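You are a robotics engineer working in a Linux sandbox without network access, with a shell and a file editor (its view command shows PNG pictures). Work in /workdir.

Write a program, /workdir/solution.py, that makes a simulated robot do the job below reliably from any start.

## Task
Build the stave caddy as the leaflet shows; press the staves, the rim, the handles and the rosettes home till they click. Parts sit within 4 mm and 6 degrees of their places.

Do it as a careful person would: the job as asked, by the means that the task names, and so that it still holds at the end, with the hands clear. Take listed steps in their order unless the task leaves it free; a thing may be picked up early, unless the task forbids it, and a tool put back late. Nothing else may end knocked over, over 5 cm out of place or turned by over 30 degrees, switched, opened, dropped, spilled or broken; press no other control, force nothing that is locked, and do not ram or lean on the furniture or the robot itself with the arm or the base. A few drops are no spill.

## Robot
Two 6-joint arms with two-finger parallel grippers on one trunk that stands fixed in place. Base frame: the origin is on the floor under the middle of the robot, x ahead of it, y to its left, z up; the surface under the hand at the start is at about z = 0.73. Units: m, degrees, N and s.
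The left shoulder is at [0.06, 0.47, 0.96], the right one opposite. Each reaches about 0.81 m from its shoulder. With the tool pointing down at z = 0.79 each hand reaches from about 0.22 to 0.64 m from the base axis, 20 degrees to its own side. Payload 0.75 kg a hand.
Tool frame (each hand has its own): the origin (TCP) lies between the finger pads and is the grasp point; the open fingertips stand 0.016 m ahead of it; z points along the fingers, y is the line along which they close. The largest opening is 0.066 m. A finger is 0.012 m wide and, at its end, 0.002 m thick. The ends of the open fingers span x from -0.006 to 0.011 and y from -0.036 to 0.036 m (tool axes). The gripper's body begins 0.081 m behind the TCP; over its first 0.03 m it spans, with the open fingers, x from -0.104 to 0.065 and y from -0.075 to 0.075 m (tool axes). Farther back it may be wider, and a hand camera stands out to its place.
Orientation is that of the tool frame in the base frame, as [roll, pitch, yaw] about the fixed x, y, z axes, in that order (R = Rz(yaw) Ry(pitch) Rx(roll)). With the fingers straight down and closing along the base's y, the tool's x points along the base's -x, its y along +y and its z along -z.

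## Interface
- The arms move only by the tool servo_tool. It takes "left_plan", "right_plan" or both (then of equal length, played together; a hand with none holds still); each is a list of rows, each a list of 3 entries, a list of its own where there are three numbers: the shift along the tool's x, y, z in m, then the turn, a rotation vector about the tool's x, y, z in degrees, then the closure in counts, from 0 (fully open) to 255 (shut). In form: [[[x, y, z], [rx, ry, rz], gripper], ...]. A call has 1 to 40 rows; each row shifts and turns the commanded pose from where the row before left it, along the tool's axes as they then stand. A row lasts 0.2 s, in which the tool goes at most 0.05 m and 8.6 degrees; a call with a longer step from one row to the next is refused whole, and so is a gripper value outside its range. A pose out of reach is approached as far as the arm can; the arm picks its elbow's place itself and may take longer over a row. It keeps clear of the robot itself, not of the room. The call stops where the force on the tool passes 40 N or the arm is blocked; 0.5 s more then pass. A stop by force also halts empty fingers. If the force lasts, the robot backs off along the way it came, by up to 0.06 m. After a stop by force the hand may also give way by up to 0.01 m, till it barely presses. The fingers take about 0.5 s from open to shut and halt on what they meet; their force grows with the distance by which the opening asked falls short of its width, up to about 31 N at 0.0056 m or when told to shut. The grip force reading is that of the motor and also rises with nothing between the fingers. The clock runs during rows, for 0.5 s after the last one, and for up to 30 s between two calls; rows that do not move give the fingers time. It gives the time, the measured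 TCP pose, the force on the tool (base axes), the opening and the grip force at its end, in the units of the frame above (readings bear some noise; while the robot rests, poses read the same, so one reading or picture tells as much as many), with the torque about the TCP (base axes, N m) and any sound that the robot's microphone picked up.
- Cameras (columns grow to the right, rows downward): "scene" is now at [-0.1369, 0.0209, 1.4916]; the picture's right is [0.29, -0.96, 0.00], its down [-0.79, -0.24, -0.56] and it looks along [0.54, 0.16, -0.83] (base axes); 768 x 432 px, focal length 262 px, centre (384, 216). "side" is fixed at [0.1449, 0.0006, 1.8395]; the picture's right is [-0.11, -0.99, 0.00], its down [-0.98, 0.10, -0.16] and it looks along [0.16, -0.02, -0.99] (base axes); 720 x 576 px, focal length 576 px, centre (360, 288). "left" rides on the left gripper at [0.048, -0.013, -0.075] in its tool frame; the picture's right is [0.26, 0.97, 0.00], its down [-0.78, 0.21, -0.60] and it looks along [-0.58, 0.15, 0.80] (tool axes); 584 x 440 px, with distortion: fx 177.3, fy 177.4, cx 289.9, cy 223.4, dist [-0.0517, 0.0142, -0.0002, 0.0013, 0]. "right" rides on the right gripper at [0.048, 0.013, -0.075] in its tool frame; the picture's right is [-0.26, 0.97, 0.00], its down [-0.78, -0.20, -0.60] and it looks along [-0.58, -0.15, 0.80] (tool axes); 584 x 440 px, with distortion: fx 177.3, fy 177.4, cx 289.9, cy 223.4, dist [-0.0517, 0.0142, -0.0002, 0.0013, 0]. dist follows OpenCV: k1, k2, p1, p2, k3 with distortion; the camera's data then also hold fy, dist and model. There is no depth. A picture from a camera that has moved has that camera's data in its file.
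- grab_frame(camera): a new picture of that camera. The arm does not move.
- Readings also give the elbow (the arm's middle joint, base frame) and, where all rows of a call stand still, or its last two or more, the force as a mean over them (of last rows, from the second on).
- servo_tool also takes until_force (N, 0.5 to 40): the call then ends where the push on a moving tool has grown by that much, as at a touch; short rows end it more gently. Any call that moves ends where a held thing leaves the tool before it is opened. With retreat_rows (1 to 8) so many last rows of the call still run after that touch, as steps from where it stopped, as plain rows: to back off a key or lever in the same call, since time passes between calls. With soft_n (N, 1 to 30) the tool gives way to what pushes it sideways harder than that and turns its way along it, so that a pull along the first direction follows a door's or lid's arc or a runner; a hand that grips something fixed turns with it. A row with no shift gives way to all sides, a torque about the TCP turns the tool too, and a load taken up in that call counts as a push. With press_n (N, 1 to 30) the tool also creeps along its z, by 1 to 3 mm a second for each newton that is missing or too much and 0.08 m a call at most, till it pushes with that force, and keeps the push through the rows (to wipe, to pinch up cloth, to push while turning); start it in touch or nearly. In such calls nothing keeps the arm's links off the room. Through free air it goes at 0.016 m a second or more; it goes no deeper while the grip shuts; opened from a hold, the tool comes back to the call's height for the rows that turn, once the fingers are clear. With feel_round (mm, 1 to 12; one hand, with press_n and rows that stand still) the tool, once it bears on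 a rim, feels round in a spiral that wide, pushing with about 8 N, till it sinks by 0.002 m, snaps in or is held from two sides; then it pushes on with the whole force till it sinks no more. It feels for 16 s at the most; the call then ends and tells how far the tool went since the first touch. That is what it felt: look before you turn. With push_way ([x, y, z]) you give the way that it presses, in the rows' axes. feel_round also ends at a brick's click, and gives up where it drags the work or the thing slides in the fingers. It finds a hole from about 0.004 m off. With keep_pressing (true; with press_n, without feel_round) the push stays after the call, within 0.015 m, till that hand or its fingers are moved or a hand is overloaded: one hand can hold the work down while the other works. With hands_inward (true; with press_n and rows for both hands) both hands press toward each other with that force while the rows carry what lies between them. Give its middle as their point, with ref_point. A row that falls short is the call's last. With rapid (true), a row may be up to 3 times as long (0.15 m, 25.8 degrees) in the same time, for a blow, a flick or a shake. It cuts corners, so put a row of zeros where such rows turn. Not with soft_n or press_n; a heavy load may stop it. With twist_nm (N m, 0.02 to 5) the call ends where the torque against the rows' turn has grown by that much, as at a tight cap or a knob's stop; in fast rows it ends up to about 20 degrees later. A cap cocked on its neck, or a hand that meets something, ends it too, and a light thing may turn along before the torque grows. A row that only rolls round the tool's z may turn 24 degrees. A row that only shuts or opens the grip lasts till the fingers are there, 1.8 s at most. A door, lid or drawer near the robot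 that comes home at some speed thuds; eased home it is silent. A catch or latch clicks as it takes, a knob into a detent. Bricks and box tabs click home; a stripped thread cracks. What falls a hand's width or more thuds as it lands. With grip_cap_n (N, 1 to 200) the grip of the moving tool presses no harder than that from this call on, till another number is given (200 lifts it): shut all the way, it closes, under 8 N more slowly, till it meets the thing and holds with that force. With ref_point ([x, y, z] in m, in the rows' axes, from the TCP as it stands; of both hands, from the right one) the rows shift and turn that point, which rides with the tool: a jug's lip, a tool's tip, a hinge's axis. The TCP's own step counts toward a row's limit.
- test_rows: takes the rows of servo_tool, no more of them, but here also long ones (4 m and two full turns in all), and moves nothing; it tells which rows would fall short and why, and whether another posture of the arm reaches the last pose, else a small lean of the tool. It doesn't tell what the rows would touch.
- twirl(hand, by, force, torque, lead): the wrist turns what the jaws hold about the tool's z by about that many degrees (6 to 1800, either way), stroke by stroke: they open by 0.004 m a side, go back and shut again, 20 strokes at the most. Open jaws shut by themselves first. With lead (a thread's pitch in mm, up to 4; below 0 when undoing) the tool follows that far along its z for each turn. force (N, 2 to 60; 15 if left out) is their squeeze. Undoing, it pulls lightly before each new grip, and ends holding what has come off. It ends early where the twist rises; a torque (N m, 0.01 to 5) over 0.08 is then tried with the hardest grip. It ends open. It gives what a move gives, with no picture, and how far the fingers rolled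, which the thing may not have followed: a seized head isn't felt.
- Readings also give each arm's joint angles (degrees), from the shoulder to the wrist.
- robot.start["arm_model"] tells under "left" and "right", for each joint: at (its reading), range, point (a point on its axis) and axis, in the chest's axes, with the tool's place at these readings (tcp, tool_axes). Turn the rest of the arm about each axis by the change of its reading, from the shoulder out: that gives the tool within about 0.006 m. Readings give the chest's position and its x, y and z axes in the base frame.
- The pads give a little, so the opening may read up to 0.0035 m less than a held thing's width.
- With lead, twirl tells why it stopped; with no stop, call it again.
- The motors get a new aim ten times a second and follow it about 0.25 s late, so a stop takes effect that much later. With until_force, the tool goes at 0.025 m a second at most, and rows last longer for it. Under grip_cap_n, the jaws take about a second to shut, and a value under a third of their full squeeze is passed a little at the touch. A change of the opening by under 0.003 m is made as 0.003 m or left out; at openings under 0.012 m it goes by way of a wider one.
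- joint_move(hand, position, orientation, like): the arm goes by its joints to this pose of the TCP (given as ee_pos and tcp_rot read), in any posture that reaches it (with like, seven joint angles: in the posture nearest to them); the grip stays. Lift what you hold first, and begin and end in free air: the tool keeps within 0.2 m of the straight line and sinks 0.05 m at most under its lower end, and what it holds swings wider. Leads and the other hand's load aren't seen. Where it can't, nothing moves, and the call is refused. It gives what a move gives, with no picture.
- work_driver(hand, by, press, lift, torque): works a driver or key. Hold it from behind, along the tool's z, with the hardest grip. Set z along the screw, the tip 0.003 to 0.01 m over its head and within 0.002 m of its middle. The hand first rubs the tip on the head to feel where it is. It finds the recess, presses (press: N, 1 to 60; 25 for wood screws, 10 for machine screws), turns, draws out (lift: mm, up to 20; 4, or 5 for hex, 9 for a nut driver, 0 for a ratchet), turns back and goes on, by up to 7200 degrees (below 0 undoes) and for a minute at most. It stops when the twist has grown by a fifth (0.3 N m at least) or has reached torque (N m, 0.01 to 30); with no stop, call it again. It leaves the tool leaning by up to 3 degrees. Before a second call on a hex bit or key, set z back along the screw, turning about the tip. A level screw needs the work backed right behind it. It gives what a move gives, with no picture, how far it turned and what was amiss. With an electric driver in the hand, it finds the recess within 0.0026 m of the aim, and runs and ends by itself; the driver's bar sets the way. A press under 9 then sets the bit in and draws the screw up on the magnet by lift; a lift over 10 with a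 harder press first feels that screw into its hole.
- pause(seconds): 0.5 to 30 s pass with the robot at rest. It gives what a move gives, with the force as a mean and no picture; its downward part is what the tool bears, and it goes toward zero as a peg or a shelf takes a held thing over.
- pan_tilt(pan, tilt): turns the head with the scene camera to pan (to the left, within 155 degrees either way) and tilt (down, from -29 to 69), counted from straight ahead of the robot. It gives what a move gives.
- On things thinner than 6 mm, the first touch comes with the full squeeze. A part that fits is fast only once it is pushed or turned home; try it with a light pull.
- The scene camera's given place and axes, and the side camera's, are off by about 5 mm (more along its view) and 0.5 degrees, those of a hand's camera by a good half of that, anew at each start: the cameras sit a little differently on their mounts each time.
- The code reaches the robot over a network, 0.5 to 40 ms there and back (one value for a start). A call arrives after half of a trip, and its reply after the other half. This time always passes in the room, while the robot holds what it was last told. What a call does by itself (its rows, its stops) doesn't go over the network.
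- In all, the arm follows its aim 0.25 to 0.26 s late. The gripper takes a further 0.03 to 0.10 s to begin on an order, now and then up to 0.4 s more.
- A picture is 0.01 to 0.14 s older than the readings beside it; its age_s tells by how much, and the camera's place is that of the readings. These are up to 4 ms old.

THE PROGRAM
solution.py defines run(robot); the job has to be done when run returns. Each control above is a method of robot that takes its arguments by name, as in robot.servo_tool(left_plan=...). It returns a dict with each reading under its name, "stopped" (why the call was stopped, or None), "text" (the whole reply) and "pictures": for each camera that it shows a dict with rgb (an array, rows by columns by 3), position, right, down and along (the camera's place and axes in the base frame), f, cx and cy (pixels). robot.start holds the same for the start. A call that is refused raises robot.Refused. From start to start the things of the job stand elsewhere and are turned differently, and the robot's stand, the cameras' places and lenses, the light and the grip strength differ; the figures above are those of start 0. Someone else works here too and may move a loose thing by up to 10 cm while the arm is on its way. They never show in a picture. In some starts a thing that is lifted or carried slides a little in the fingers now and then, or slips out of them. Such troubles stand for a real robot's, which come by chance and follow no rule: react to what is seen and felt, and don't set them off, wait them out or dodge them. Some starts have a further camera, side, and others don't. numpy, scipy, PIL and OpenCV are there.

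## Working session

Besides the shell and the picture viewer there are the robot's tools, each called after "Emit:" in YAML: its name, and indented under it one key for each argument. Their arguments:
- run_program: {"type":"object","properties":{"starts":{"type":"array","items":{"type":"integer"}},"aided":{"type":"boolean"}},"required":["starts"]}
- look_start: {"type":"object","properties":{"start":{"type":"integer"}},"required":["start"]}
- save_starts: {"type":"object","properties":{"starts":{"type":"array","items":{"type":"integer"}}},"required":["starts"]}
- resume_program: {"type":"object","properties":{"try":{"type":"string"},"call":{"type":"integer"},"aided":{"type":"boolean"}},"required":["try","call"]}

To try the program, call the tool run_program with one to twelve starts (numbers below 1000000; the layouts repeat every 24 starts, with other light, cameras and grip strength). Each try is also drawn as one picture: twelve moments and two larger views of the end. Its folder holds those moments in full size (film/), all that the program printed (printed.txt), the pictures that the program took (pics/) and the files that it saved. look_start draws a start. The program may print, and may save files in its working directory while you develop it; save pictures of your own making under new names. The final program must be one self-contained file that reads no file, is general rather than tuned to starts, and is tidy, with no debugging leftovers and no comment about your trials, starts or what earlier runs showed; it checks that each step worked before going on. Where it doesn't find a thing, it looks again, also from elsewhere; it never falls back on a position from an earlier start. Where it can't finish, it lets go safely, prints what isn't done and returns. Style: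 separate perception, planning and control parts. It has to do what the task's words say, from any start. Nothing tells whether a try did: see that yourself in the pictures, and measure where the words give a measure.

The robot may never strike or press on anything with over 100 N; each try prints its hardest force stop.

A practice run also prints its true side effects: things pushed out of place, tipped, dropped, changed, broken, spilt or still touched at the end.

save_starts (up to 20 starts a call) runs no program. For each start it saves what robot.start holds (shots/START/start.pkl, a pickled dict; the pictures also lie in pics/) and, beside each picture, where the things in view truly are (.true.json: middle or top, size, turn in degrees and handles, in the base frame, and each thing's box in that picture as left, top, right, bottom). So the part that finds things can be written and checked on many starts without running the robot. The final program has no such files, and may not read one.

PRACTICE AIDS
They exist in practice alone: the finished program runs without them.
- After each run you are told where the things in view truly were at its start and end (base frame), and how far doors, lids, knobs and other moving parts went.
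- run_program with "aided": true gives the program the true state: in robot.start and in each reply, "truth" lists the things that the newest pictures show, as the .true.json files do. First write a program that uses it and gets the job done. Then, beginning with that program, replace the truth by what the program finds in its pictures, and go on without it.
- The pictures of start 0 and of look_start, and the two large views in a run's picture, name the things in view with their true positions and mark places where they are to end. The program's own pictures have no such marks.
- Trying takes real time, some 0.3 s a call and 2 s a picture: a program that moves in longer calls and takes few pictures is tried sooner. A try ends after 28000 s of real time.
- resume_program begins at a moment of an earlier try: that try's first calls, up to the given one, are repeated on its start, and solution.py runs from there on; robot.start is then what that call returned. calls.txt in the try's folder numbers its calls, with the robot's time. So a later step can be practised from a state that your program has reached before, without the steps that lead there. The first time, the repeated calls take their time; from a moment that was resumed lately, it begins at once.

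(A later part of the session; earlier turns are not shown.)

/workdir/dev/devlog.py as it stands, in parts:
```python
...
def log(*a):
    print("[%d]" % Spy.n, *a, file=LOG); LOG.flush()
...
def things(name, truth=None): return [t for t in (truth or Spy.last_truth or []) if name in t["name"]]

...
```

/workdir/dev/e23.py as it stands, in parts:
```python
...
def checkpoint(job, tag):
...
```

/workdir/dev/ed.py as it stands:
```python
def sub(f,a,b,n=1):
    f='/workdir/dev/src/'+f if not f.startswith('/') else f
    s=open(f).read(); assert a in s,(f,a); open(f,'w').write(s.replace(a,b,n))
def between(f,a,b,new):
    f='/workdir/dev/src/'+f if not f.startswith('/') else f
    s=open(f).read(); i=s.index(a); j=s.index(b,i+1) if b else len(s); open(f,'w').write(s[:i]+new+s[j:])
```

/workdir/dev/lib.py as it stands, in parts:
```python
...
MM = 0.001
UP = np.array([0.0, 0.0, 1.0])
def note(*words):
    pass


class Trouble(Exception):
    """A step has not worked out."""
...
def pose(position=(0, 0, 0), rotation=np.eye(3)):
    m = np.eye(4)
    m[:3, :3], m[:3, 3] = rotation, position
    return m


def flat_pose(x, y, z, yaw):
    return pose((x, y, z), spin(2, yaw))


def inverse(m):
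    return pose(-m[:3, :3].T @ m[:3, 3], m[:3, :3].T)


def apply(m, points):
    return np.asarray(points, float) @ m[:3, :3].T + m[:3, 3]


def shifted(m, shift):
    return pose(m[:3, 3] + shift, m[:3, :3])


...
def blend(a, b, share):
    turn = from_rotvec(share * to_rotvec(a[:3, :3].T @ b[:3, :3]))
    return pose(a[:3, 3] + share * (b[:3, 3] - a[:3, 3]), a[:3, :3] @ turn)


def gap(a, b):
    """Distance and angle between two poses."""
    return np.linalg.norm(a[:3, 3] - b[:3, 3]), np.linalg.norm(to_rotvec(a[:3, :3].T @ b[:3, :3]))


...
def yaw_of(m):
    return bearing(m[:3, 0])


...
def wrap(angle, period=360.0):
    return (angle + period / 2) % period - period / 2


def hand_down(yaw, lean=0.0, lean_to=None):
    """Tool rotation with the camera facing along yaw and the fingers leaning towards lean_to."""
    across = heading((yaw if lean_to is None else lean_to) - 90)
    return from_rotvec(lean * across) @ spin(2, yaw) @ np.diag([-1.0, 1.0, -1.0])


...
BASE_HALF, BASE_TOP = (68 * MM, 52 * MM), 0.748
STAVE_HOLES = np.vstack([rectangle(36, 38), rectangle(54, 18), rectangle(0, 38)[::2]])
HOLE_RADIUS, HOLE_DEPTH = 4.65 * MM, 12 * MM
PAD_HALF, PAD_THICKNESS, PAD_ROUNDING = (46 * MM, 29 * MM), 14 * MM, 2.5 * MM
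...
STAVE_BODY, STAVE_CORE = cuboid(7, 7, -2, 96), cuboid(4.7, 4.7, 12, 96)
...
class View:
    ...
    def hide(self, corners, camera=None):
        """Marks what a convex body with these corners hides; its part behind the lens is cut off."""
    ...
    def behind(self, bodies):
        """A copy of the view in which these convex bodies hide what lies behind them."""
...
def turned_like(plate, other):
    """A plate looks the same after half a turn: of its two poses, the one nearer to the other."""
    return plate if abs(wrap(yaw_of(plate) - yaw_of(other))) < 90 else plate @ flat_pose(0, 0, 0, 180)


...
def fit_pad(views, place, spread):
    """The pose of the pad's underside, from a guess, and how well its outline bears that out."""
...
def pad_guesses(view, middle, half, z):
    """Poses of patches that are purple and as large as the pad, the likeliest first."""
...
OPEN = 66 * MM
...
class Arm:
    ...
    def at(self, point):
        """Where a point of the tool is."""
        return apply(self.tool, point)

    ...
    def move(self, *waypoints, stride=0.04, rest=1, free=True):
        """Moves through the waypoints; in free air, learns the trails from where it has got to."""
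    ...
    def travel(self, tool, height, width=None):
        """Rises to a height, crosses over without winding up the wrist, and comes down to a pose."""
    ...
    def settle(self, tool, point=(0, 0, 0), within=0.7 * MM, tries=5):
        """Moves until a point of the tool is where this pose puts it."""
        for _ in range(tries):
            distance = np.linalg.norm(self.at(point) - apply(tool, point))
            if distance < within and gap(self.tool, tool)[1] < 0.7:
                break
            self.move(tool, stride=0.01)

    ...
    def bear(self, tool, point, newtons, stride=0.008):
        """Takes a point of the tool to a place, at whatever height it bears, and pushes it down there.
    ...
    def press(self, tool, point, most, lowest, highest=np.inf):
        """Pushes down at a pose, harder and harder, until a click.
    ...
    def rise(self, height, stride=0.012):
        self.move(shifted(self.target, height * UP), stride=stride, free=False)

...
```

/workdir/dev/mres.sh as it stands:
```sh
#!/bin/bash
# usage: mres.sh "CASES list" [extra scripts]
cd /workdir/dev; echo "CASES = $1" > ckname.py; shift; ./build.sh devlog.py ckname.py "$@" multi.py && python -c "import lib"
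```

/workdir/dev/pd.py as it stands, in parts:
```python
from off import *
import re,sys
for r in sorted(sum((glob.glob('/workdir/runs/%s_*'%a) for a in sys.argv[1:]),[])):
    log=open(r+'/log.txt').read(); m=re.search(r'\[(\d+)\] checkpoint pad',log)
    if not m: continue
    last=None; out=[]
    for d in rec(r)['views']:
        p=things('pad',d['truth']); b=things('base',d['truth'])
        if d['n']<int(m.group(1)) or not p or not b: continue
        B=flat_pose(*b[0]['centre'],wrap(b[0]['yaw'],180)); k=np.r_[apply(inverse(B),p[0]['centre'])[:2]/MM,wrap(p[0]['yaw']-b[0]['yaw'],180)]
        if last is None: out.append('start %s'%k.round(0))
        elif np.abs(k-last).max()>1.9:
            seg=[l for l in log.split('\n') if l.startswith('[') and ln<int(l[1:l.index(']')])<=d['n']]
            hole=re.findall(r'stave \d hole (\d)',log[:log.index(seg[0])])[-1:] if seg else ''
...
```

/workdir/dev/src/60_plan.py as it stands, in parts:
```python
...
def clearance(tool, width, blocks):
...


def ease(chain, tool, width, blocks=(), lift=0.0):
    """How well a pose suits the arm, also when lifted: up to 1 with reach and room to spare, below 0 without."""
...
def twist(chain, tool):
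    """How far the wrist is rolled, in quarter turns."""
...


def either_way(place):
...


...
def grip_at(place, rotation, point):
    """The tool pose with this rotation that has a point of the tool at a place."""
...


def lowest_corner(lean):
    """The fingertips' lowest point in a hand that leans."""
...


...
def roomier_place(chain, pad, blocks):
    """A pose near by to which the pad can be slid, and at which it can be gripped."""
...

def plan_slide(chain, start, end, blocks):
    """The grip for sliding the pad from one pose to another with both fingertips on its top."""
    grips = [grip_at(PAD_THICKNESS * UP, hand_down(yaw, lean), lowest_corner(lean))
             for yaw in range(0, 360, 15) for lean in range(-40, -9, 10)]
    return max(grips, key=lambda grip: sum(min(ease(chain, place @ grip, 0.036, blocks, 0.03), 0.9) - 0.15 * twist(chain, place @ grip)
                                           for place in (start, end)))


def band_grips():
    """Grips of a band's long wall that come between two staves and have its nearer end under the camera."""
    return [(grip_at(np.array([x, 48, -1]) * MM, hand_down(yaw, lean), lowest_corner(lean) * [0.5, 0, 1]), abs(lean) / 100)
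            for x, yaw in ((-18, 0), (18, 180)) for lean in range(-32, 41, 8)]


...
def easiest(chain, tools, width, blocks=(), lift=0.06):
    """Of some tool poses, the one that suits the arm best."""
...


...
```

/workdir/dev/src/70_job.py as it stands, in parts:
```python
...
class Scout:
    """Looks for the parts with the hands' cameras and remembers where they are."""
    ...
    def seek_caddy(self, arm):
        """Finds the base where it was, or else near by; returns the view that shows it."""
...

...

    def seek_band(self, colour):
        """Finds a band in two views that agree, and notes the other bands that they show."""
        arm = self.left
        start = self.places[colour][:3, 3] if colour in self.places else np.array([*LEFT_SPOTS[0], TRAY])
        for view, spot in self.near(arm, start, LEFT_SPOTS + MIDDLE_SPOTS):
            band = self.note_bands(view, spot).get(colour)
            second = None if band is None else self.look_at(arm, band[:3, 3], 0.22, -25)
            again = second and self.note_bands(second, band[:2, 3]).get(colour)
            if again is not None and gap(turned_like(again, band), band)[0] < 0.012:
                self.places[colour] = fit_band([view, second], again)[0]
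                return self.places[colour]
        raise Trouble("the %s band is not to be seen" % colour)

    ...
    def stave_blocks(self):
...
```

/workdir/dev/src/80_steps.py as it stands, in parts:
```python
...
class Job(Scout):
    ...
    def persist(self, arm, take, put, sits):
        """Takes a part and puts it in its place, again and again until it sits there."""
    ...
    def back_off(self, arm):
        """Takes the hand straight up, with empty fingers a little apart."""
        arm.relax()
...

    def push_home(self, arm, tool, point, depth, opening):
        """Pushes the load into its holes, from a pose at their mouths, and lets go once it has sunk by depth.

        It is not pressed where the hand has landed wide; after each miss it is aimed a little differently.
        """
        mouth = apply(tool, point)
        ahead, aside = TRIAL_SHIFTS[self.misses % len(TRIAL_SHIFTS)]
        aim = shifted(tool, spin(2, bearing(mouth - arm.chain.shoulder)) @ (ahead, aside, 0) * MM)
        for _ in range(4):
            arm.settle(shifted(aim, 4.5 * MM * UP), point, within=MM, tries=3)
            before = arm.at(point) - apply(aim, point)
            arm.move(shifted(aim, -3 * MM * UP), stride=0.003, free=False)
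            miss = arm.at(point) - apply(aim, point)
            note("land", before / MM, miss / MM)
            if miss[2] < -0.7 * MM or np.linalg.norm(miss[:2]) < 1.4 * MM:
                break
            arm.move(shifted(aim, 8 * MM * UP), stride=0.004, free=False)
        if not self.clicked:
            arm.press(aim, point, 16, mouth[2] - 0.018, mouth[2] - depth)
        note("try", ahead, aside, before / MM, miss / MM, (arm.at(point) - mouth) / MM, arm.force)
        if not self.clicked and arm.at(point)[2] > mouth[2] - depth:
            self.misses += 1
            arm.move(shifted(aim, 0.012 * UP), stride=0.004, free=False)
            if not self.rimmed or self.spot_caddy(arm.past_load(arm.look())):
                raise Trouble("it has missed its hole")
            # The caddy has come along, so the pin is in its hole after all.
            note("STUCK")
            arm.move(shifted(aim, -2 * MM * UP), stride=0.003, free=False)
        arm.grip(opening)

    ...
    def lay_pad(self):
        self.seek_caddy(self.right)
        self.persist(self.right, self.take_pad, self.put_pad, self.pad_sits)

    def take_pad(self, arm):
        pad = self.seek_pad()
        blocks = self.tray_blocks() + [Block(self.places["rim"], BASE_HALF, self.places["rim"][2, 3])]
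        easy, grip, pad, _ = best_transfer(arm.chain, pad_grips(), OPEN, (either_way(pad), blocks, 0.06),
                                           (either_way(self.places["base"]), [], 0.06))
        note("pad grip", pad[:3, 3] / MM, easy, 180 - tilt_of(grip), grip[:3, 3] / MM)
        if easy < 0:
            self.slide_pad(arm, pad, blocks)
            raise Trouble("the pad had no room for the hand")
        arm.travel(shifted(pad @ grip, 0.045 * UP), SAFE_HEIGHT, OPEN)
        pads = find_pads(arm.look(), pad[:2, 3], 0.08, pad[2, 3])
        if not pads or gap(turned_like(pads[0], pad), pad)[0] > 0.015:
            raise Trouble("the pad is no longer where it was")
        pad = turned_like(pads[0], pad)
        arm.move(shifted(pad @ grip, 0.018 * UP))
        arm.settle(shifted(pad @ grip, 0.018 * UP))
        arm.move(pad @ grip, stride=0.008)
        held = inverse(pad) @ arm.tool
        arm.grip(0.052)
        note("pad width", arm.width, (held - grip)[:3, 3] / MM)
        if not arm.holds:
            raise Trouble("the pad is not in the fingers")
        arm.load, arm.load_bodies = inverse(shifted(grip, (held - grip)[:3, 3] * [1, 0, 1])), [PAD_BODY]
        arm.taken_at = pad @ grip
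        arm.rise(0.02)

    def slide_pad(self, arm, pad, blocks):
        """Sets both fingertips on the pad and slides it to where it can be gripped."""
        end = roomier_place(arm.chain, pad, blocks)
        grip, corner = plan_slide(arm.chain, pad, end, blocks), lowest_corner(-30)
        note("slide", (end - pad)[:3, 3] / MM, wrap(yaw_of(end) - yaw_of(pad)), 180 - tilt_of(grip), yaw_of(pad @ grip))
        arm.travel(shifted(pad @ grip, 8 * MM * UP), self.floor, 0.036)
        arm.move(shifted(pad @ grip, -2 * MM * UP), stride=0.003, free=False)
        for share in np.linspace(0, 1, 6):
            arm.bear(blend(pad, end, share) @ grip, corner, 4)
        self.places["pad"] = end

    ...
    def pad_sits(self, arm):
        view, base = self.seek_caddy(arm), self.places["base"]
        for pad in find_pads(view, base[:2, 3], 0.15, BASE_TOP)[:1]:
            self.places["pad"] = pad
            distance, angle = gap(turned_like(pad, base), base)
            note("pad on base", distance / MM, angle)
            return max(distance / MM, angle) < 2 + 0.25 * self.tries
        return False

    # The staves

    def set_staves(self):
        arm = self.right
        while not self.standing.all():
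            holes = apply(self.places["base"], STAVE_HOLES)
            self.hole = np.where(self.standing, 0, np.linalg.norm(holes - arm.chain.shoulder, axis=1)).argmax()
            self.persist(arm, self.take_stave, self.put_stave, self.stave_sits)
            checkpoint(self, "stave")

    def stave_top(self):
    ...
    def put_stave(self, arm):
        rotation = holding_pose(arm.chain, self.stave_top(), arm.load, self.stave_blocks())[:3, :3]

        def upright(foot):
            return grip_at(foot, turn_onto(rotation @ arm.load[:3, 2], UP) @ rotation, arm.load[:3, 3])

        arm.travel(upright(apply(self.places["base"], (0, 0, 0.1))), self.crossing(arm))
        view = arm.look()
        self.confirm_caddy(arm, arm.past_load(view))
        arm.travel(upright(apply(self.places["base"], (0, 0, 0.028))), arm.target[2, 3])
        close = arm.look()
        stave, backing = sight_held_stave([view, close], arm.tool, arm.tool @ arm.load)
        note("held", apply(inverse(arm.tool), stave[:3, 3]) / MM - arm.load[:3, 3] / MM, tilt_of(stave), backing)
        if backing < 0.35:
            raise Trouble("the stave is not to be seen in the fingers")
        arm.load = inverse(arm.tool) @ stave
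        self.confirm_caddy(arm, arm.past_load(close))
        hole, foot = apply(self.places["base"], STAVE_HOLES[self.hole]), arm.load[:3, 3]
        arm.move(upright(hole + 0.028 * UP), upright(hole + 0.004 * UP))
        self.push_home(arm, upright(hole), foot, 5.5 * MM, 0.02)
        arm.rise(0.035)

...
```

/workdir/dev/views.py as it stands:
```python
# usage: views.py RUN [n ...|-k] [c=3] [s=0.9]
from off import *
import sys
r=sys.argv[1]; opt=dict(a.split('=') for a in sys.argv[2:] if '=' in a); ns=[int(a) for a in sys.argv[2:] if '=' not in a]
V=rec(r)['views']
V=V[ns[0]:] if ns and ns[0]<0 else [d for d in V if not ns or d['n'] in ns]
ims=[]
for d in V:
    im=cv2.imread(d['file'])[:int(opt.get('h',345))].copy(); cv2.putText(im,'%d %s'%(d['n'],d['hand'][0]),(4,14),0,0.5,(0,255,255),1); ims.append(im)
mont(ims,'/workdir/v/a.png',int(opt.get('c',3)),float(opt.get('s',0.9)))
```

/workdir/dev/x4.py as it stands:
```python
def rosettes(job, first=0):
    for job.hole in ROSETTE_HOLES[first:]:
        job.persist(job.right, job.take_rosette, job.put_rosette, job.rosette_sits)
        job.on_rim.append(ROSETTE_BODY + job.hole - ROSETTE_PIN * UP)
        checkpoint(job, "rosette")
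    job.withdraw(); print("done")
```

```bash
cd /workdir/runs; cut -c1-140 052_start43/log.txt | grep -v caddy; echo; cut -c1-140 053_start39/log.txt | grep -v caddy
```

```text
[596] case 0.6570084511519408 /workdir/runs/050_start43/ck_713.pkl rosettes(job,1)
[737] rosette [ 590.42 -421.52  738.  ] 52.0 -3.0 0.493
[737] rosette grip -0.743 24.0 28.0
[737] rosette move 0.675 0.0 [ 377.55 -345.84  738.2 ]
[739] rosette again [ 0.   -1.12  0.  ] 52.0 0.551
[744] reached [ 2.08 -0.19  5.62]
[745] closed 0.023
[750] TROUBLE the rosette had no room for the hand
[755] rosette on [] False
[759] rosette [ 377.41 -347.89  738.  ] 52.0 90.0 0.663
[759] rosette grip 0.536 0.0 52.0
[761] rosette again [-1.5  -4.75  0.  ] 52.0 0.669
[766] reached [ 1.36 -1.27  1.46]
[767] closed 0.023
[772] held rosette [ 0.13 -0.44 -5.05 -0.7   1.22  1.9   0.18] 0.89 0.03
[776] land [-0.81 -0.62  3.78] [ 0.58  0.08 -2.58]
[780] press 4 [ 6.   0.  -1.2 -4.7  6.5] [16.5  0.6  0.2 -8.7 18.4] 0
[781] try -0.4 0 [-0.81 -0.62  3.78] [ 0.58  0.08 -2.58] [-0.58 -1.16 -8.1 ] [ 0.1 -1.3 -1.3]
[785] rosette on [[1.42 0.22 0.02]] False
[795]    >> heard: snap
[795] press 2 [ 6.  -2.   0.8 -0.6  9.6] [ 9.5 -2.   0.2 -2.3 12.8] 1
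[799] rosette on [[-0.25  0.53  0.01]] True
[799] checkpoint rosette

[596] case 0.3236067977499619 /workdir/runs/050_start39/ck_652.pkl rosettes(job)
[656] rosette [ 498.51 -334.63  737.74] 0.0 0.0 0.8
[656] rosette grip 0.982 0.0 0.0
[658] rosette again [-0.06 -0.18  0.02] 0.0 0.594
[661] reached [ 0.24 -0.22 -0.03]
[662] closed 0.023
[667] held rosette [ -1.55   0.31   0.22  -8.73 -12.14  25.16  -0.2 ] 0.846 0.023
[671] land [-0.26 -0.62  2.12] [ 1.05  0.33 -0.32]
[673] press 2 [ 6.   0.  -1.5 -2.   5.8] [ 9.5  0.1 -1.1 -3.  10.8] 0
[674] try -0.4 0 [-0.26 -0.62  2.12] [ 1.05  0.33 -0.32] [-0.23 -1.48 -2.89] [-0.9 -1.6 -0.2]
[676] TROUBLE it has missed its hole
[682] held rosette [-0.01  0.14  0.12 -4.76 -2.75  1.09 -0.12] 0.897 0.029
[684] land [-0.08 -0.03  4.71] [ 0.07  0.91 -1.55]
[688] press 4 [ 6.  -0.4  0.4 -4.   5.8] [16.5 -0.3  0.3 -6.  17.1] 0
[689] try -0.4 0 [-0.08 -0.03  4.71] [ 0.07  0.91 -1.55] [-0.86  0.01 -6.03] [-1.7 -1.4 -2.4]
[693] rosette on [[1.28 2.06 0.02]] False
[702]    >> heard: snap
[702] press 3 [ 6.  -0.   0.1  1.9 12.7] [13.  -0.1 -0.2 -1.9 13. ] 1
[706] rosette on [[-0.08 -0.98  0.02]] True
[706] checkpoint rosette
[710] rosette [ 538.72 -404.87  738.  ] 52.0 -78.0 0.565
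[710] rosette grip 0.146 32.0 20.0
[712] rosette again [-0.75 -0.38  0.  ] 52.0 0.534
[717] reached [ 0.84  0.18 -3.65]
[718] closed 0.024
[723] held rosette [  1.03  -0.2   -1.95  -1.53  -5.69 -15.59  -0.01] 0.843 0.03
[727] land [0.25 0.09 3.75] [ 0.19 -0.41 -2.62]
[731] press 4 [ 6.  -0.2 -2.5 -4.8  5.6] [16.5  0.2 -1.3 -6.5 16.7] 0
[732] try -0.4 0 [0.25 0.09 3.75] [ 0.19 -0.41 -2.62] [-0.35 -1.38 -6.63] [-0.7  0.4 -2.1]
[736] rosette on [[-1.39 -2.22  0.02]] False
[748]    >> heard: snap
[748] press 4 [6.  0.2 0.8 2.4 9.7] [16.5 -0.2 -0.1 -1.5 16.9] 1
[752] rosette on [[-1.74  0.1   0.02]] True
[752] checkpoint rosette
```

```bash
cd /workdir/dev; cat > /tmp/e.py <<'EOF'
from ed import *
between('60_plan.py',"def plan_slide","def band_grips",'''def plan_slide(chain, start, end, blocks):
    """Grip, opening and lean for sliding the pad from one pose to another with both fingertips on its top."""
    def merit(plan):
        grip, width, _ = plan
        return 20 * width + sum(min(ease(chain, place @ grip, width, blocks, 0.03), 0.7) - 0.15 * twist(chain, place @ grip)
                                for place in (start, end))

    return max(((grip_at(PAD_THICKNESS * UP, hand_down(yaw, lean), lowest_corner(lean)), width, lean)
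                for yaw in range(0, 360, 15) for lean in range(-40, 21, 10) for width in (0.02, 0.032, 0.044)), key=merit)


''')
sub('80_steps.py','''            self.slide_pad(arm, pad, blocks)
''','''            self.places["pad"] = roomier_place(arm.chain, pad, blocks)
            self.slide_pad(arm, pad, self.places["pad"], blocks)
''')
between('80_steps.py',"    def slide_pad","    # The staves",'''    def slide_pad(self, arm, pad, end, blocks):
        """Sets both fingertips on the pad and slides it to another pose."""
        grip, width, lean = plan_slide(arm.chain, pad, end, blocks)
        note("slide", (end - pad)[:3, 3] / MM, wrap(yaw_of(end) - yaw_of(pad)), lean, width, yaw_of(pad @ grip), clearance(pad @ grip, width, blocks))
        arm.travel(shifted(pad @ grip, 0.11 * UP), self.floor, width)
        arm.move(shifted(pad @ grip, 8 * MM * UP), stride=0.02)
        arm.move(shifted(pad @ grip, -2 * MM * UP), stride=0.003, free=False)
        for share in np.linspace(0, 1, 6):
            arm.bear(blend(pad, end, share) @ grip, lowest_corner(lean), 4)
        self.back_off(arm)

    def put_pad(self, arm):
        self.seek_caddy(arm)
        base = shifted(self.places["base"], -self.pad_drift)
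        tool = easiest(arm.chain, [place @ inverse(arm.load) for place in either_way(base)], arm.width)
        arm.travel(shifted(tool, 5 * MM * UP), BASE_TOP + 0.06)
        arm.settle(shifted(tool, 5 * MM * UP))
        arm.move(shifted(tool, -0.5 * MM * UP), stride=0.003, free=False)
        arm.grip(OPEN)
        arm.rise(0.03)

    def pad_sits(self, arm):
        """Whether the pad lies in the middle of the base; a small miss is allowed for in the next try."""
        pad, base = self.sight_laid_pad(arm), self.places["base"]
        if pad is None:
            return False
        self.places["pad"] = pad
        distance, angle = gap(pad, base)
        if distance < 5 * MM:
            self.pad_drift += 0.6 * (pad - base)[:3, 3]
        return max(distance / MM, angle) < 2 + 0.25 * self.tries

    def mind_pad(self, arm):
        """Slides the pad back to the middle of the base if it has been jogged."""
        for tries in range(5):
            pad, base = self.sight_laid_pad(arm), self.places["base"]
            if pad is None:
                continue
            distance, angle = gap(pad, base)
            if max(distance / MM, 0.8 * angle) < (2.2 if 0 < tries < 3 else 3):
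                return
            with contextlib.suppress(Trouble):
                self.slide_pad(arm, pad, blend(pad, base, 1.4), self.stave_blocks())
        if pad is None:
            raise Trouble("the pad is no longer on the base")

''')
sub('80_steps.py','''        self.seek_caddy(self.right)
        self.persist(self.right, self.take_pad''','''        self.seek_caddy(self.right)
        self.pad_drift = np.zeros(3)
        self.persist(self.right, self.take_pad''')
sub('80_steps.py','''            checkpoint(self, "stave")
''','''            self.mind_pad(arm)
            checkpoint(self, "stave")
''')
sub('70_job.py',"    def seek_band(self, colour):",'''    def past_staves(self, view):
        """The view without what the standing staves hide."""
        return view.behind([apply(self.places["base"], STAVE_CORE + hole - HOLE_DEPTH * UP) for hole in STAVE_HOLES[self.standing]])

    def sight_laid_pad(self, arm):
        """The pose of the pad on or near the base; None if it is not there."""
        arm.closure = 0
        view, base = self.past_staves(self.seek_caddy(arm)), self.places["base"]
        fits = [fit_pad([view], guess, (5, 5, 5)) for guess in [base] + pad_guesses(view, base[:2, 3], 0.15, BASE_TOP)]
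        pad, backing = max(fits, key=lambda fit: fit[1])
        note("pad on base", apply(inverse(base), pad[:3, 3]) / MM, wrap(yaw_of(pad) - yaw_of(base), 180), [f[1] for f in fits])
        return turned_like(pad, base) if backing > 0.55 else None

    def seek_band(self, colour):''')
sub('80_steps.py','''            view, base = self.seek_caddy(arm), self.places["base"]
            view = view.behind([apply(base, STAVE_CORE + hole - HOLE_DEPTH * UP) for hole in STAVE_HOLES])
''','''            view, base = self.past_staves(self.seek_caddy(arm)), self.places["base"]
''')
sub('80_steps.py','''        arm.move(upright(hole + 0.028 * UP), upright(hole + 0.004 * UP))
''','''        arm.move(upright(hole + 0.028 * UP))
        arm.move(upright(hole + 0.004 * UP))
''')
sub('80_steps.py','''        if not self.clicked:
            arm.press(aim, point, 16''','''        if miss[2] < -1.5 * MM:
            arm.move(shifted(aim, -1.6 * depth * UP), stride=0.003, free=False)
        if not self.clicked:
            arm.press(aim, point, 16''')
EOF
PYTHONPATH=. python /tmp/e.py; cat >> x4.py <<'EOF'
def truepad(job):
    p, b = things("pad"), things("base")
    if p and b: log("TRUE pad", apply(inverse(flat_pose(*b[0]["centre"], b[0]["yaw"])), p[0]["centre"]) / MM, wrap(p[0]["yaw"] - b[0]["yaw"], 180), p[0]["tilt"])
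_slp = Scout.sight_laid_pad
def slp(self, arm):
    r = _slp(self, arm); truepad(self); return r
Scout.sight_laid_pad = slp
EOF
python pd.py 050 | grep -A12 "start24" | cut -c1-200 | head; grep checkpoint ../runs/050_start24/log.txt | tr '\n' ' '
./mres.sh "[('050_start24',182,'job.mind_pad(job.right); job.set_staves(); print(1)'),('050_start43',336,'job.mind_pad(job.right); print(1)')]" x4.py
```

```text
050_start24 start [-1.  2.  1.] 
     172-185 hole ['0'] -> [-6.  2. -6.] base moved [ 0. -1.]  land [ 0.15 -0.39  4.55] [-0.48 -0.24 -2.5 ] | press 2 [  6.   -2.9  -5.6 -11.2   3.2] [  9.5  -0.5  -1.7 -12.2  10.4] 1 
     252-266 hole ['1'] -> [-5. -3. -7.] base moved [0. 0.]  land [ 0.85 -0.06  3.91] [-0.88 -0.46 -2.48] | press 3 [  6.   -2.9  -6.2 -10.8   0.9] [ 13.    0.7   0.9 -13.1  12.1] 1 
     327-339 hole ['3'] -> [-11. -34.   2.] base moved [0. 0.]  land [-2.19 -3.93  0.39] [ 1.04 -0.17 -1.82] | press 1 [ 6.   0.9  0.1 -1.9 12.1] [ 6.   0.9  0.1 -1.9 12.1] 0 
     341-354 hole ['3'] -> [ -7. -77.   3.] base moved [-1. -1.]  land [ 0.17 -1.26  3.31] [ 0.56 -0.33 -4.17] | press 2 [  6.   -2.3  -3.4 -10.4   7.7] [  9.5  -0.3  -1.1 -11.5  12.6] 1  end [-10. -7
050_start27 start [1. 0. 0.]  end [1. 0. 0.]
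050_start29 start [-1.  1.  1.]  end [-1. -0.  1.]
050_start32 start [-1.  2.  1.]  end [-1. -0.  0.]
050_start33 start [ 0. -1.  0.]  end [1. 0. 1.]
050_start35 start [-2. -1.  0.]  end [-1. -1.  0.]
[67] checkpoint centred [159] checkpoint pad [182] checkpoint stave [204] checkpoint stave [240] checkpoint stave [263] checkpoint stave [288] checkpoint stave [313] checkpoint stave [337] checkpoint trouble [351] checkpoint stave [376] checkpoint stave [400] checkpoint stave [424] checkpoint stave [454] checkpoint hung     if not good and len(on) > self.layers: checkpoint(self, "hung"); raise RuntimeError("hung") 
```

Emit:
resume_program:
  try: "050_start24"
  call: 182
  aided: true

```text
start 24: the program ran to its end; ended at 880 s after 337 calls; force stops 0; side effects: none; picture: runs/054_start24/film.png
truly, at the start (base frame, m): drilled caddy base middle [0.343, 0.019, 0.739], turned -5.0 degrees; lining pad middle [0.28, -0.36, 0.745], turned -90.0 degrees; plaited band middle [0.466, 0.233, 0.747], turned -86.0 degrees; plaited band middle [0.296, 0.382, 0.747], turned -86.0 degrees; plaited band middle [0.456, 0.393, 0.747], turned -86.0 degrees; plaited band middle [0.307, 0.223, 0.747], turned -86.0 degrees; wooden stave middle [0.475, -0.175, 0.786], turned -90.0 degrees; wooden stave middle [0.475, -0.225, 0.786], turned -90.0 degrees; wooden stave middle [0.475, -0.275, 0.786], turned -90.0 degrees; wooden stave middle [0.475, -0.325, 0.786], turned -90.0 degrees; wooden stave middle [0.475, -0.375, 0.786], turned -90.0 degrees; wooden stave middle [0.52, -0.175, 0.786], turned -90.0 degrees; wooden stave middle [0.52, -0.225, 0.786], turned -90.0 degrees; wooden stave middle [0.52, -0.275, 0.786], turned -90.0 degrees; wooden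 stave middle [0.52, -0.325, 0.786], turned -90.0 degrees; wooden stave middle [0.52, -0.375, 0.786], turned -90.0 degrees
truly, at the end (base frame, m): drilled caddy base middle [0.304, -0.025, 0.739], turned -12.0 degrees; lining pad middle [0.304, -0.024, 0.755], turned 166.0 degrees; plaited band middle [0.466, 0.233, 0.747], turned -86.0 degrees; plaited band middle [0.296, 0.382, 0.747], turned -86.0 degrees; plaited band middle [0.456, 0.393, 0.747], turned -86.0 degrees; plaited band middle [0.307, 0.223, 0.747], turned -86.0 degrees; wooden stave middle [0.347, 0.004, 0.784], turned -71.0 degrees; wooden stave middle [0.312, 0.012, 0.784], turned -52.0 degrees; wooden stave middle [0.36, -0.019, 0.784], turned -16.0 degrees; wooden stave middle [0.277, 0.02, 0.784], turned -40.0 degrees; wooden stave middle [0.255, 0.004, 0.784], turned -37.0 degrees; wooden stave middle [0.352, -0.054, 0.784], turned -81.0 degrees; wooden stave middle [0.33, -0.07, 0.784], turned -58.0 degrees; wooden stave middle [0.247, -0.031, 0.784], turned -32.0 degrees; wooden stave middle [0.295, -0.062, 0.784], turned -42.0 degrees; wooden stave middle [0.26, -0.055, 0.784], turned -29.0 degrees
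1
```

```bash
cd /workdir/runs; cut -c1-150 054_start24/log.txt | grep -E "pad|slide|TROUBLE|press|Error|line"
```

```text
[336] case 0.4236067977499369 /workdir/runs/050_start24/ck_182.pkl job.mind_pad(job.right); job.set_staves(); print(1)
[184] pad on base [-4.71  2.09  0.  ] -6.507 [0.78 0.75 0.14]
[184] TRUE pad [-5.55  1.8  16.  ] -6.0 0
[184] slide [ 5.8  -4.29  0.  ] 9.11 0 0.044 -124.061 0.017
[198] pad on base [-1.6   3.11  0.  ] -4.574 [0.89 0.91 0.25 0.14]
[198] TRUE pad [-1.87  3.67 16.  ] -4.0 0
[198] slide [ 1.23 -4.74  0.  ] 6.404 0 0.044 -122.189 0.014
[212] pad on base [-1.12  2.98  0.  ] -4.375 [0.77 0.8  0.17 0.11]
[212] TRUE pad [-1.65  2.7  16.  ] -4.0 0
[212] slide [ 0.62 -4.41  0.  ] 6.125 0 0.044 -121.907 0.014
[226] pad on base [-0.96  3.51  0.  ] -4.142 [0.74 0.8  0.14 0.11]
[226] TRUE pad [-0.9  3.9 16. ] -4.0 0
[226] slide [ 0.25 -5.08  0.  ] 5.799 0 0.044 -121.598 0.013
[240] pad on base [-0.98  0.91  0.  ] -4.273 [0.86 0.83 0.2  0.19]
[240] TRUE pad [-1.2   0.75 16.  ] -4.0 0
[240] slide [ 1.06 -1.54  0.  ] 5.983 0 0.044 -121.809 0.016
[274] press 4 [ 6.  -3.1 -6.1 -8.3  0.9] [ 16.5   1.    0.1 -14.1  15.9] 1
[279] pad on base [-1.03 -0.63  0.  ] -3.932 [0.86 0.81 0.14 0.14]
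[279] TRUE pad [-0.97 -0.22 16.  ] -4.0 0
[279] slide [1.6  0.54 0.  ] 5.504 0 0.044 -121.655 0.015
[293] pad on base [0.42 1.53 0.  ] -2.886 [0.74 0.74 0.14 0.17]
[293] TRUE pad [ 0.52  2.17 16.  ] -3.0 0
[293] slide [-1.05 -1.96  0.  ] 4.04 0 0.044 -120.56 0.013
[307] pad on base [0.43 1.67 0.  ] -2.696 [0.79 0.82 0.19 0.12]
[307] TRUE pad [ 0.52  2.17 16.  ] -3.0 0
[327] press 3 [  6.   -0.4  -2.5 -11.6   8.5] [ 13.    1.5  -1.9 -12.   17.3] 0
[344] press 4 [ 6.  -0.1  0.5  1.4  7.6] [16.5 -1.7 -1.2  0.2 19.6] 1
[348] pad on base [0.45 1.59 0.  ] -2.704 [0.84 0.81 0.14 0.19]
[348] TRUE pad [-0.45  1.95 16.  ] -3.0 0
[370] press 3 [  6.   -1.3  -4.9 -13.    3.4] [ 13.    0.5   0.6 -14.   14.2] 1
[375] pad on base [0.51 1.   0.  ] -2.158 [0.94 0.94 0.22 0.25]
[375] TRUE pad [-0.22  0.97 16.  ] -2.0 0
[395] press 3 [  6.   -1.   -3.1 -12.8   6.4] [ 13.    0.6  -0.7 -13.9  14.1] 1
[400] pad on base [0.61 1.08 0.  ] -2.132 [0.83 0.8  0.16 0.21]
[400] TRUE pad [ 0.75  1.2  16.  ] -2.0 0
[418] press 4 [  6.   -1.7  -2.8 -11.4   7.1] [ 16.5  -0.9  -1.3 -12.7  17.1] 1
[423] pad on base [0.62 1.13 0.  ] -2.14 [0.71 0.68 0.12 0.16]
[423] TRUE pad [ 0.97  0.22 16.  ] -2.0 0
[442] press 3 [  6.   -1.4  -2.3 -11.3   5.5] [ 13.   -0.   -0.3 -12.5  14.4] 1
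[447] pad on base [0.32 1.18 0.  ] -1.968 [0.74 0.74 0.16 0.24]
[447] TRUE pad [-0.22  0.97 16.  ] -2.0 0
[466] press 2 [  6.   -1.2  -3.5 -11.6   5.6] [  9.5   0.4  -1.  -12.9  11.3] 1
[471] pad on base [0.62 1.49 0.  ] -2.044 [0.72 0.87 0.23 0.21]
[471] TRUE pad [ 0.75  1.2  16.  ] -2.0 0
[488] press 2 [  6.   -1.5  -3.6 -11.6   4.9] [  9.5  -0.6  -2.2 -12.7  13. ] 1
[493] pad on base [1.15 1.48 0.  ] -2.337 [0.86 0.86 0.22 0.19]
[493] TRUE pad [ 0.52  2.17 16.  ] -2.0 0
[514] press 4 [  6.   -0.9  -1.6 -11.6   7. ] [ 16.5  -0.4  -1.  -12.9  15.8] 1
[519] pad on base [0.81 1.53 0.  ] -2.126 [0.9  0.9  0.21]
[519] TRUE pad [-0.21  0.98 16.  ] -2.0 0
```

```bash
cd /workdir/dev; cat > /tmp/e.py <<'EOF'
from ed import *
sub('80_steps.py','''        if miss[2] < -1.5 * MM:
            arm.move(shifted(aim, -1.6 * depth * UP), stride=0.003, free=False)
''','''        for followed, deeper in ((1.5 * MM, 1.2 * depth), (0.8 * depth, 2.2 * depth)):
            if not self.clicked and arm.at(point)[2] < mouth[2] - followed:
                arm.move(shifted(aim, -deeper * UP), stride=0.003, free=False)
''')
sub('80_steps.py','''            if max(distance / MM, 0.8 * angle) < (2.2 if 0 < tries < 3 else 3):
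                return
            with contextlib.suppress(Trouble):
                self.slide_pad(arm, pad, blend(pad, base, 1.4), self.stave_blocks())
''','''            if distance < 3 * MM and angle < 4.5:
                return
            end = pose(blend(pad, base, 1.4)[:3, 3], blend(pad, base, 2 * (angle > 4))[:3, :3])
            with contextlib.suppress(Trouble):
                self.slide_pad(arm, pad, end, self.stave_blocks())
''')
sub('80_steps.py',"        for tries in range(5):\n            pad, base = self.sight_laid_pad","        for _ in range(4):\n            pad, base = self.sight_laid_pad")
sub('80_steps.py',"lowest_corner(lean), 4)","lowest_corner(lean), 6)")
EOF
PYTHONPATH=. python /tmp/e.py; sed -n '/^\[47[0-9]\] band grip/,$p' ../runs/050_start37/log.txt | cut -c1-170 | head -30; python h10.py 050 | cut -c1-220; python views.py 050_start37 -9 c=3 s=1 >/dev/null
```

```text
24 429 lean 0 dz z-0.2 w7.9 c0.80 (  6   0  34 y-1 t 1) c0.80 ( -3  -4  -2 y 1 t 9) (  1  -0  -1 y 1 t 8) (  2  -1 -12 y 0 t 1) False
27 372 lean 0 dz z-0.4 w8.5 c0.74 (  4  -2  33 y 0 t 5) c0.75 ( -5  -5   1 y 1 t10) (not held) (not held) True
27 412 lean 0 dz z-1.4 w8.6 c0.73 (  3  -1  34 y 0 t 2) c0.72 ( -3  -4  -1 y 1 t10) (  1  -0   0 y 1 t10) (  0   1 -11 y 0 t 2) True
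27 445 lean 0 dz z 0.4 w8.1 c0.74 (  2  -2  31 y 0 t 6) c0.74 ( -4  -5   2 y 1 t10) (  1  -0   1 y 1 t10) (  0  -0 -10 y 0 t 1) True
27 474 lean 0 dz z-0.8 w7.5 c0.77 (  2  -1  35 y 0 t 1) c0.78 ( -4  -3   2 y 1 t 8) (  0   1   2 y 0 t 8) (  0   1  -9 y 0 t 2) True
29 476 lean 0 dz z 0.1 w9.0 c0.39 (not held) False
29 498 lean 0 dz z 1.6 w8.7 c0.41 (not held) False
29 523 lean 0 dz z 0.9 w7.5 c0.81 (  1  -1  33 y 0 t 1) c0.81 ( -2  -3  -2 y 0 t10) (  0  -0   0 y 0 t 9) (  0  -0 -12 y 0 t 1) True
29 556 lean 0 dz z-1.4 w7.3 c0.70 (  1  -3  35 y-1 t 1) c0.70 ( -3  -4  -2 y 0 t 8) (  0  -0   1 y 0 t 8) ( -1   0 -12 y 0 t 0) True
29 588 lean 0 dz z-0.0 w7.9 c0.77 (  2  -0  28 y 0 t 4) c0.77 ( -3  -4  -3 y 0 t10) (  0  -0   0 y 0 t 9) (  0  -0 -13 y-1 t 2) True
29 621 lean 0 dz z-0.9 w8.5 c0.46 (not held) c0.46 (not held) (not held) (not held) False
29 658 lean 0 dz z 1.4 w7.9 c0.75 (  1  -0  31 y 0 t 2) c0.75 ( -3  -4   0 y 0 t 9) ( -1  -1   2 y 0 t 8) ( -1  -1 -11 y 0 t 1) True
32 361 lean 0 dz z-0.8 w8.0 c0.78 (  4  -0  31 y-1 t 4) c0.78 ( -5  -5   0 y 0 t10) (  0  -2   1 y 0 t 9) ( -1   0 -11 y 0 t 3) True
32 393 lean 0 dz z-0.7 w8.2 c0.77 (  0   1  33 y 0 t 1) c0.77 ( -3  -3  -1 y 0 t10) (  1   1   0 y 0 t 9) ( -1   0 -12 y 0 t 2) True
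32 425 lean 0 dz z-1.6 w8.8 c0.53 (not held) c0.50 (not held) (not held) (not held) False
32 455 lean 0 dz z-0.4 w8.2 c0.79 (  1  -1  35 y 0 t 1) c0.79 ( -2  -4  -1 y 0 t10) (  1  -0   1 y 0 t 9) ( -0   0 -12 y 0 t 1) True
32 484 lean 0 dz z 0.7 w8.4 c0.70 (  1  -0  31 y 0 t 3) c0.71 ( -2  -4  -1 y 0 t 9) ( -0   3 -14 y 0 t19) (not held) True
33 352 lean 0 dz z-0.5 w7.8 c0.80 (  1  -3  32 y 0 t 3) c0.78 ( -5  -5   1 y 0 t 9) ( -0  -2  -1 y 0 t 9) ( -1  -1 -13 y 0 t 2) True
33 387 lean 0 dz z-0.7 w8.6 c0.69 (  2  -2  33 y-1 t 2) c0.64 ( -4  -4  -1 y 0 t 9) (  0  -0   0 y 0 t 8) ( -1   0 -11 y 0 t 4) True
33 419 lean 0 dz z 1.0 w8.2 c0.76 (  5  -2  30 y-1 t 4) c0.76 ( -4  -5   1 y 0 t 9) ( -0  -2   2 y 0 t 9) ( -1  -2 -10 y 0 t 2) True
33 451 lean 0 dz z-10.4 w8.2 c0.45 (not held) c0.40 False
33 478 lean 0 dz z 1.8 w8.2 c0.71 ( -0  -2  31 y-1 t 3) c0.72 ( -3  -6   2 y 0 t 9) (  1  -1   3 y 0 t 9) ( -1  -2  -9 y 0 t 3) True
35 424 lean 0 dz z-1.2 w8.0 c0.77 (  3  -1  30 y-1 t 4) c0.77 ( -4  -5   0 y 0 t10) ( -0  -1  -1 y 0 t10) (  0  -0 -12 y-1 t 3) True
35 467 lean 16 dz z-0.4 w8.2 False
35 490 lean 0 dz z-2.0 w8.0 c0.69 (  4  -2  31 y-1 t 3) c0.69 ( -4  -4  -1 y 0 t 7) (  2  -1   0 y 0 t 7) ( -1   0 -12 y 0 t 2) True
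35 527 lean 0 dz z-1.5 w8.0 c0.75 (  3  -4  30 y-1 t 3) c0.74 ( -3  -6   0 y 0 t 8) (  2  -2   0 y 0 t 8) ( -0  -1 -12 y 0 t 1) True
35 562 lean 0 dz z-1.1 w8.0 c0.69 (  2  -2  30 y-1 t 3) c0.69 ( -3  -5  -1 y 0 t 9) (  1  -0   0 y 0 t 8) ( -0  -1 -11 y 0 t 1) True
37 433 lean 8 dz z-0.1 w7.5 c0.78 (  6  -4  34 y 0 t 1) c0.78 ( -2   1  -6 y 1 t 8) ( -1   2   5 y 1 t 7) ( -1   1  -6 y 1 t 3) True
37 468 lean 0 dz z 1.7 w8.6 c0.70 (  8  -2  31 y 0 t 3) c0.68 ( -0  -1  -7 y 0 t 5) (not held) (not held) False
39 388 lean 8 dz z-2.2 w8.2 c0.81 (  2  -0  35 y 0 t 0) c0.80 ( -3  -4   1 y 1 t10) (  1  -0  -1 y 1 t 9) ( -0  -0 -12 y 0 t 2) True
39 423 lean 0 dz z-0.0 w8.0 c0.71 (  3  -1  30 y 0 t 3) c0.68 ( -4  -4   0 y 0 t10) (  1  -1   0 y 0 t 9) ( -0  -1 -11 y 0 t 1) True
39 456 lean 0 dz z-0.1 w7.8 c0.79 (  1   1  33 y 0 t 2) c0.79 ( -3  -5   1 y 0 t 9) (  1  -0   1 y 0 t 9) (  2  -1 -11 y 0 t 1) True
39 489 lean 0 dz z-0.9 w7.8 c0.75 ( -2  -0  32 y-1 t 2) c0.74 ( -3  -4   0 y 0 t 9) (  1  -0  -1 y 0 t 9) ( -0  -0 -12 y 0 t 2) True
40 455 lean 0 dz z-1.1 w8.2 c0.80 (  2  -0  32 y-1 t 2) c0.80 ( -4  -4  -2 y 0 t10) (  1  -0  -2 y 0 t10) ( -1   0 -13 y-1 t 2) True
40 486 lean 0 dz z 1.1 w8.2 c0.68 (  3  -2  31 y-1 t 1) c0.67 ( -2  -4  -1 y 0 t 9) (  1  -0  -3 y 0 t 9) (  1  -0 -15 y 0 t 2) True
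40 518 lean 0 dz z-0.1 w8.2 c0.78 (  5  -3  32 y-1 t 1) c0.78 ( -2  -4  -4 y 0 t 9) (  1  -1  -4 y 0 t10) (  1  -0 -15 y-1 t 2) True
40 551 lean 0 dz z-1.0 w8.2 c0.78 (  3  -1  32 y-1 t 2) c0.78 ( -4  -4   0 y 0 t 9) (  0   1   0 y 0 t 8) (  0   1 -11 y 0 t 1) True
42 340 lean 0 dz z 0.9 w7.2 c0.80 ( -1   0  35 y 0 t 1) c0.79 ( -5  -4   2 y 0 t 7) ( -1   0   3 y 0 t 6) (  0  -0 -10 y 0 t 2) True
42 368 lean 0 dz z 0.1 w8.4 c0.68 (  1  -2  33 y 0 t 3) c0.67 ( -5  -5   0 y 0 t 9) ( -1  -1   1 y 0 t 9) ( -0  -1 -10 y 0 t 2) True
42 400 lean 0 dz z-0.5 w8.7 c0.77 ( -0  -1  34 y 0 t 1) c0.77 ( -5  -4   3 y 0 t 7) ( -1   0   3 y 0 t 6) ( -0  -1  -8 y-1 t 4) True
42 428 lean 0 dz z 0.1 w7.6 c0.77 (  1  -0  36 y-1 t 1) c0.77 ( -4  -5   2 y 0 t 7) ( -0  -1   2 y 0 t 7) ( -0  -1 -11 y 0 t 2) True
43 378 lean 0 dz z 0.5 w7.8 c0.71 (  1  -3  32 y 1 t 2) c0.70 ( -4  -6   0 y 1 t10) (  0  -1  -2 y 0 t10) (  0  -0 -15 y 1 t 2) True
43 410 lean 0 dz z 0.5 w8.0 c0.63 (  3  -3  33 y 0 t 2) c0.63 ( -3  -3  -2 y 0 t 9) ( -0  -0  -1 y 0 t 9) ( -0  -0 -12 y 0 t 1) True
43 444 lean 8 dz z 1.0 w8.4 c0.77 ( -2  -3  33 y-1 t 1) c0.76 ( -3  -3  -5 y-1 t 9) (  1  -1  -3 y-1 t 9) (  0  -0 -14 y 0 t 1) True
43 476 lean 0 dz z 0.2 w8.0 c0.72 (  1  -0  31 y 0 t 2) c0.72 ( -4  -4  -1 y 1 t 9) (  0   1   0 y 1 t 9) ( -0  -0 -13 y 0 t 1) True
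44 403 lean 0 dz z-1.8 w7.6 c0.77 ( -5  -1  33 y-1 t 2) c0.76 ( -4  -3   1 y 0 t 9) ( -0   0   2 y 0 t 9) ( -0  -2  -1 y 0 t 2) True
44 433 lean 0 dz False
44 446 lean 0 dz z-1.5 w7.8 c0.60 (  3  -2  36 y 0 t 1) c0.60 ( -4  -4   2 y 0 t 8) ( -0  -1   1 y 0 t 8) ( -0  -1 -11 y-1 t 1) True
44 479 lean 0 dz z 0.5 w7.4 c0.79 (  1  -1  37 y-1 t 0) c0.78 ( -4  -4   2 y 0 t 8) (  1  -0   2 y 0 t 8) ( -1   0  -9 y 0 t 1) True
44 514 lean 0 dz z 0.7 w9.0 c0.45 (not held) c0.40 False
44 539 lean 0 dz z 0.6 w7.6 c0.77 (  1  -1  36 y 0 t 1) c0.77 ( -6  -5   3 y 0 t 9) ( -0   0   1 y 0 t 9) ( -1  -1 -11 y-1 t 2) True
```

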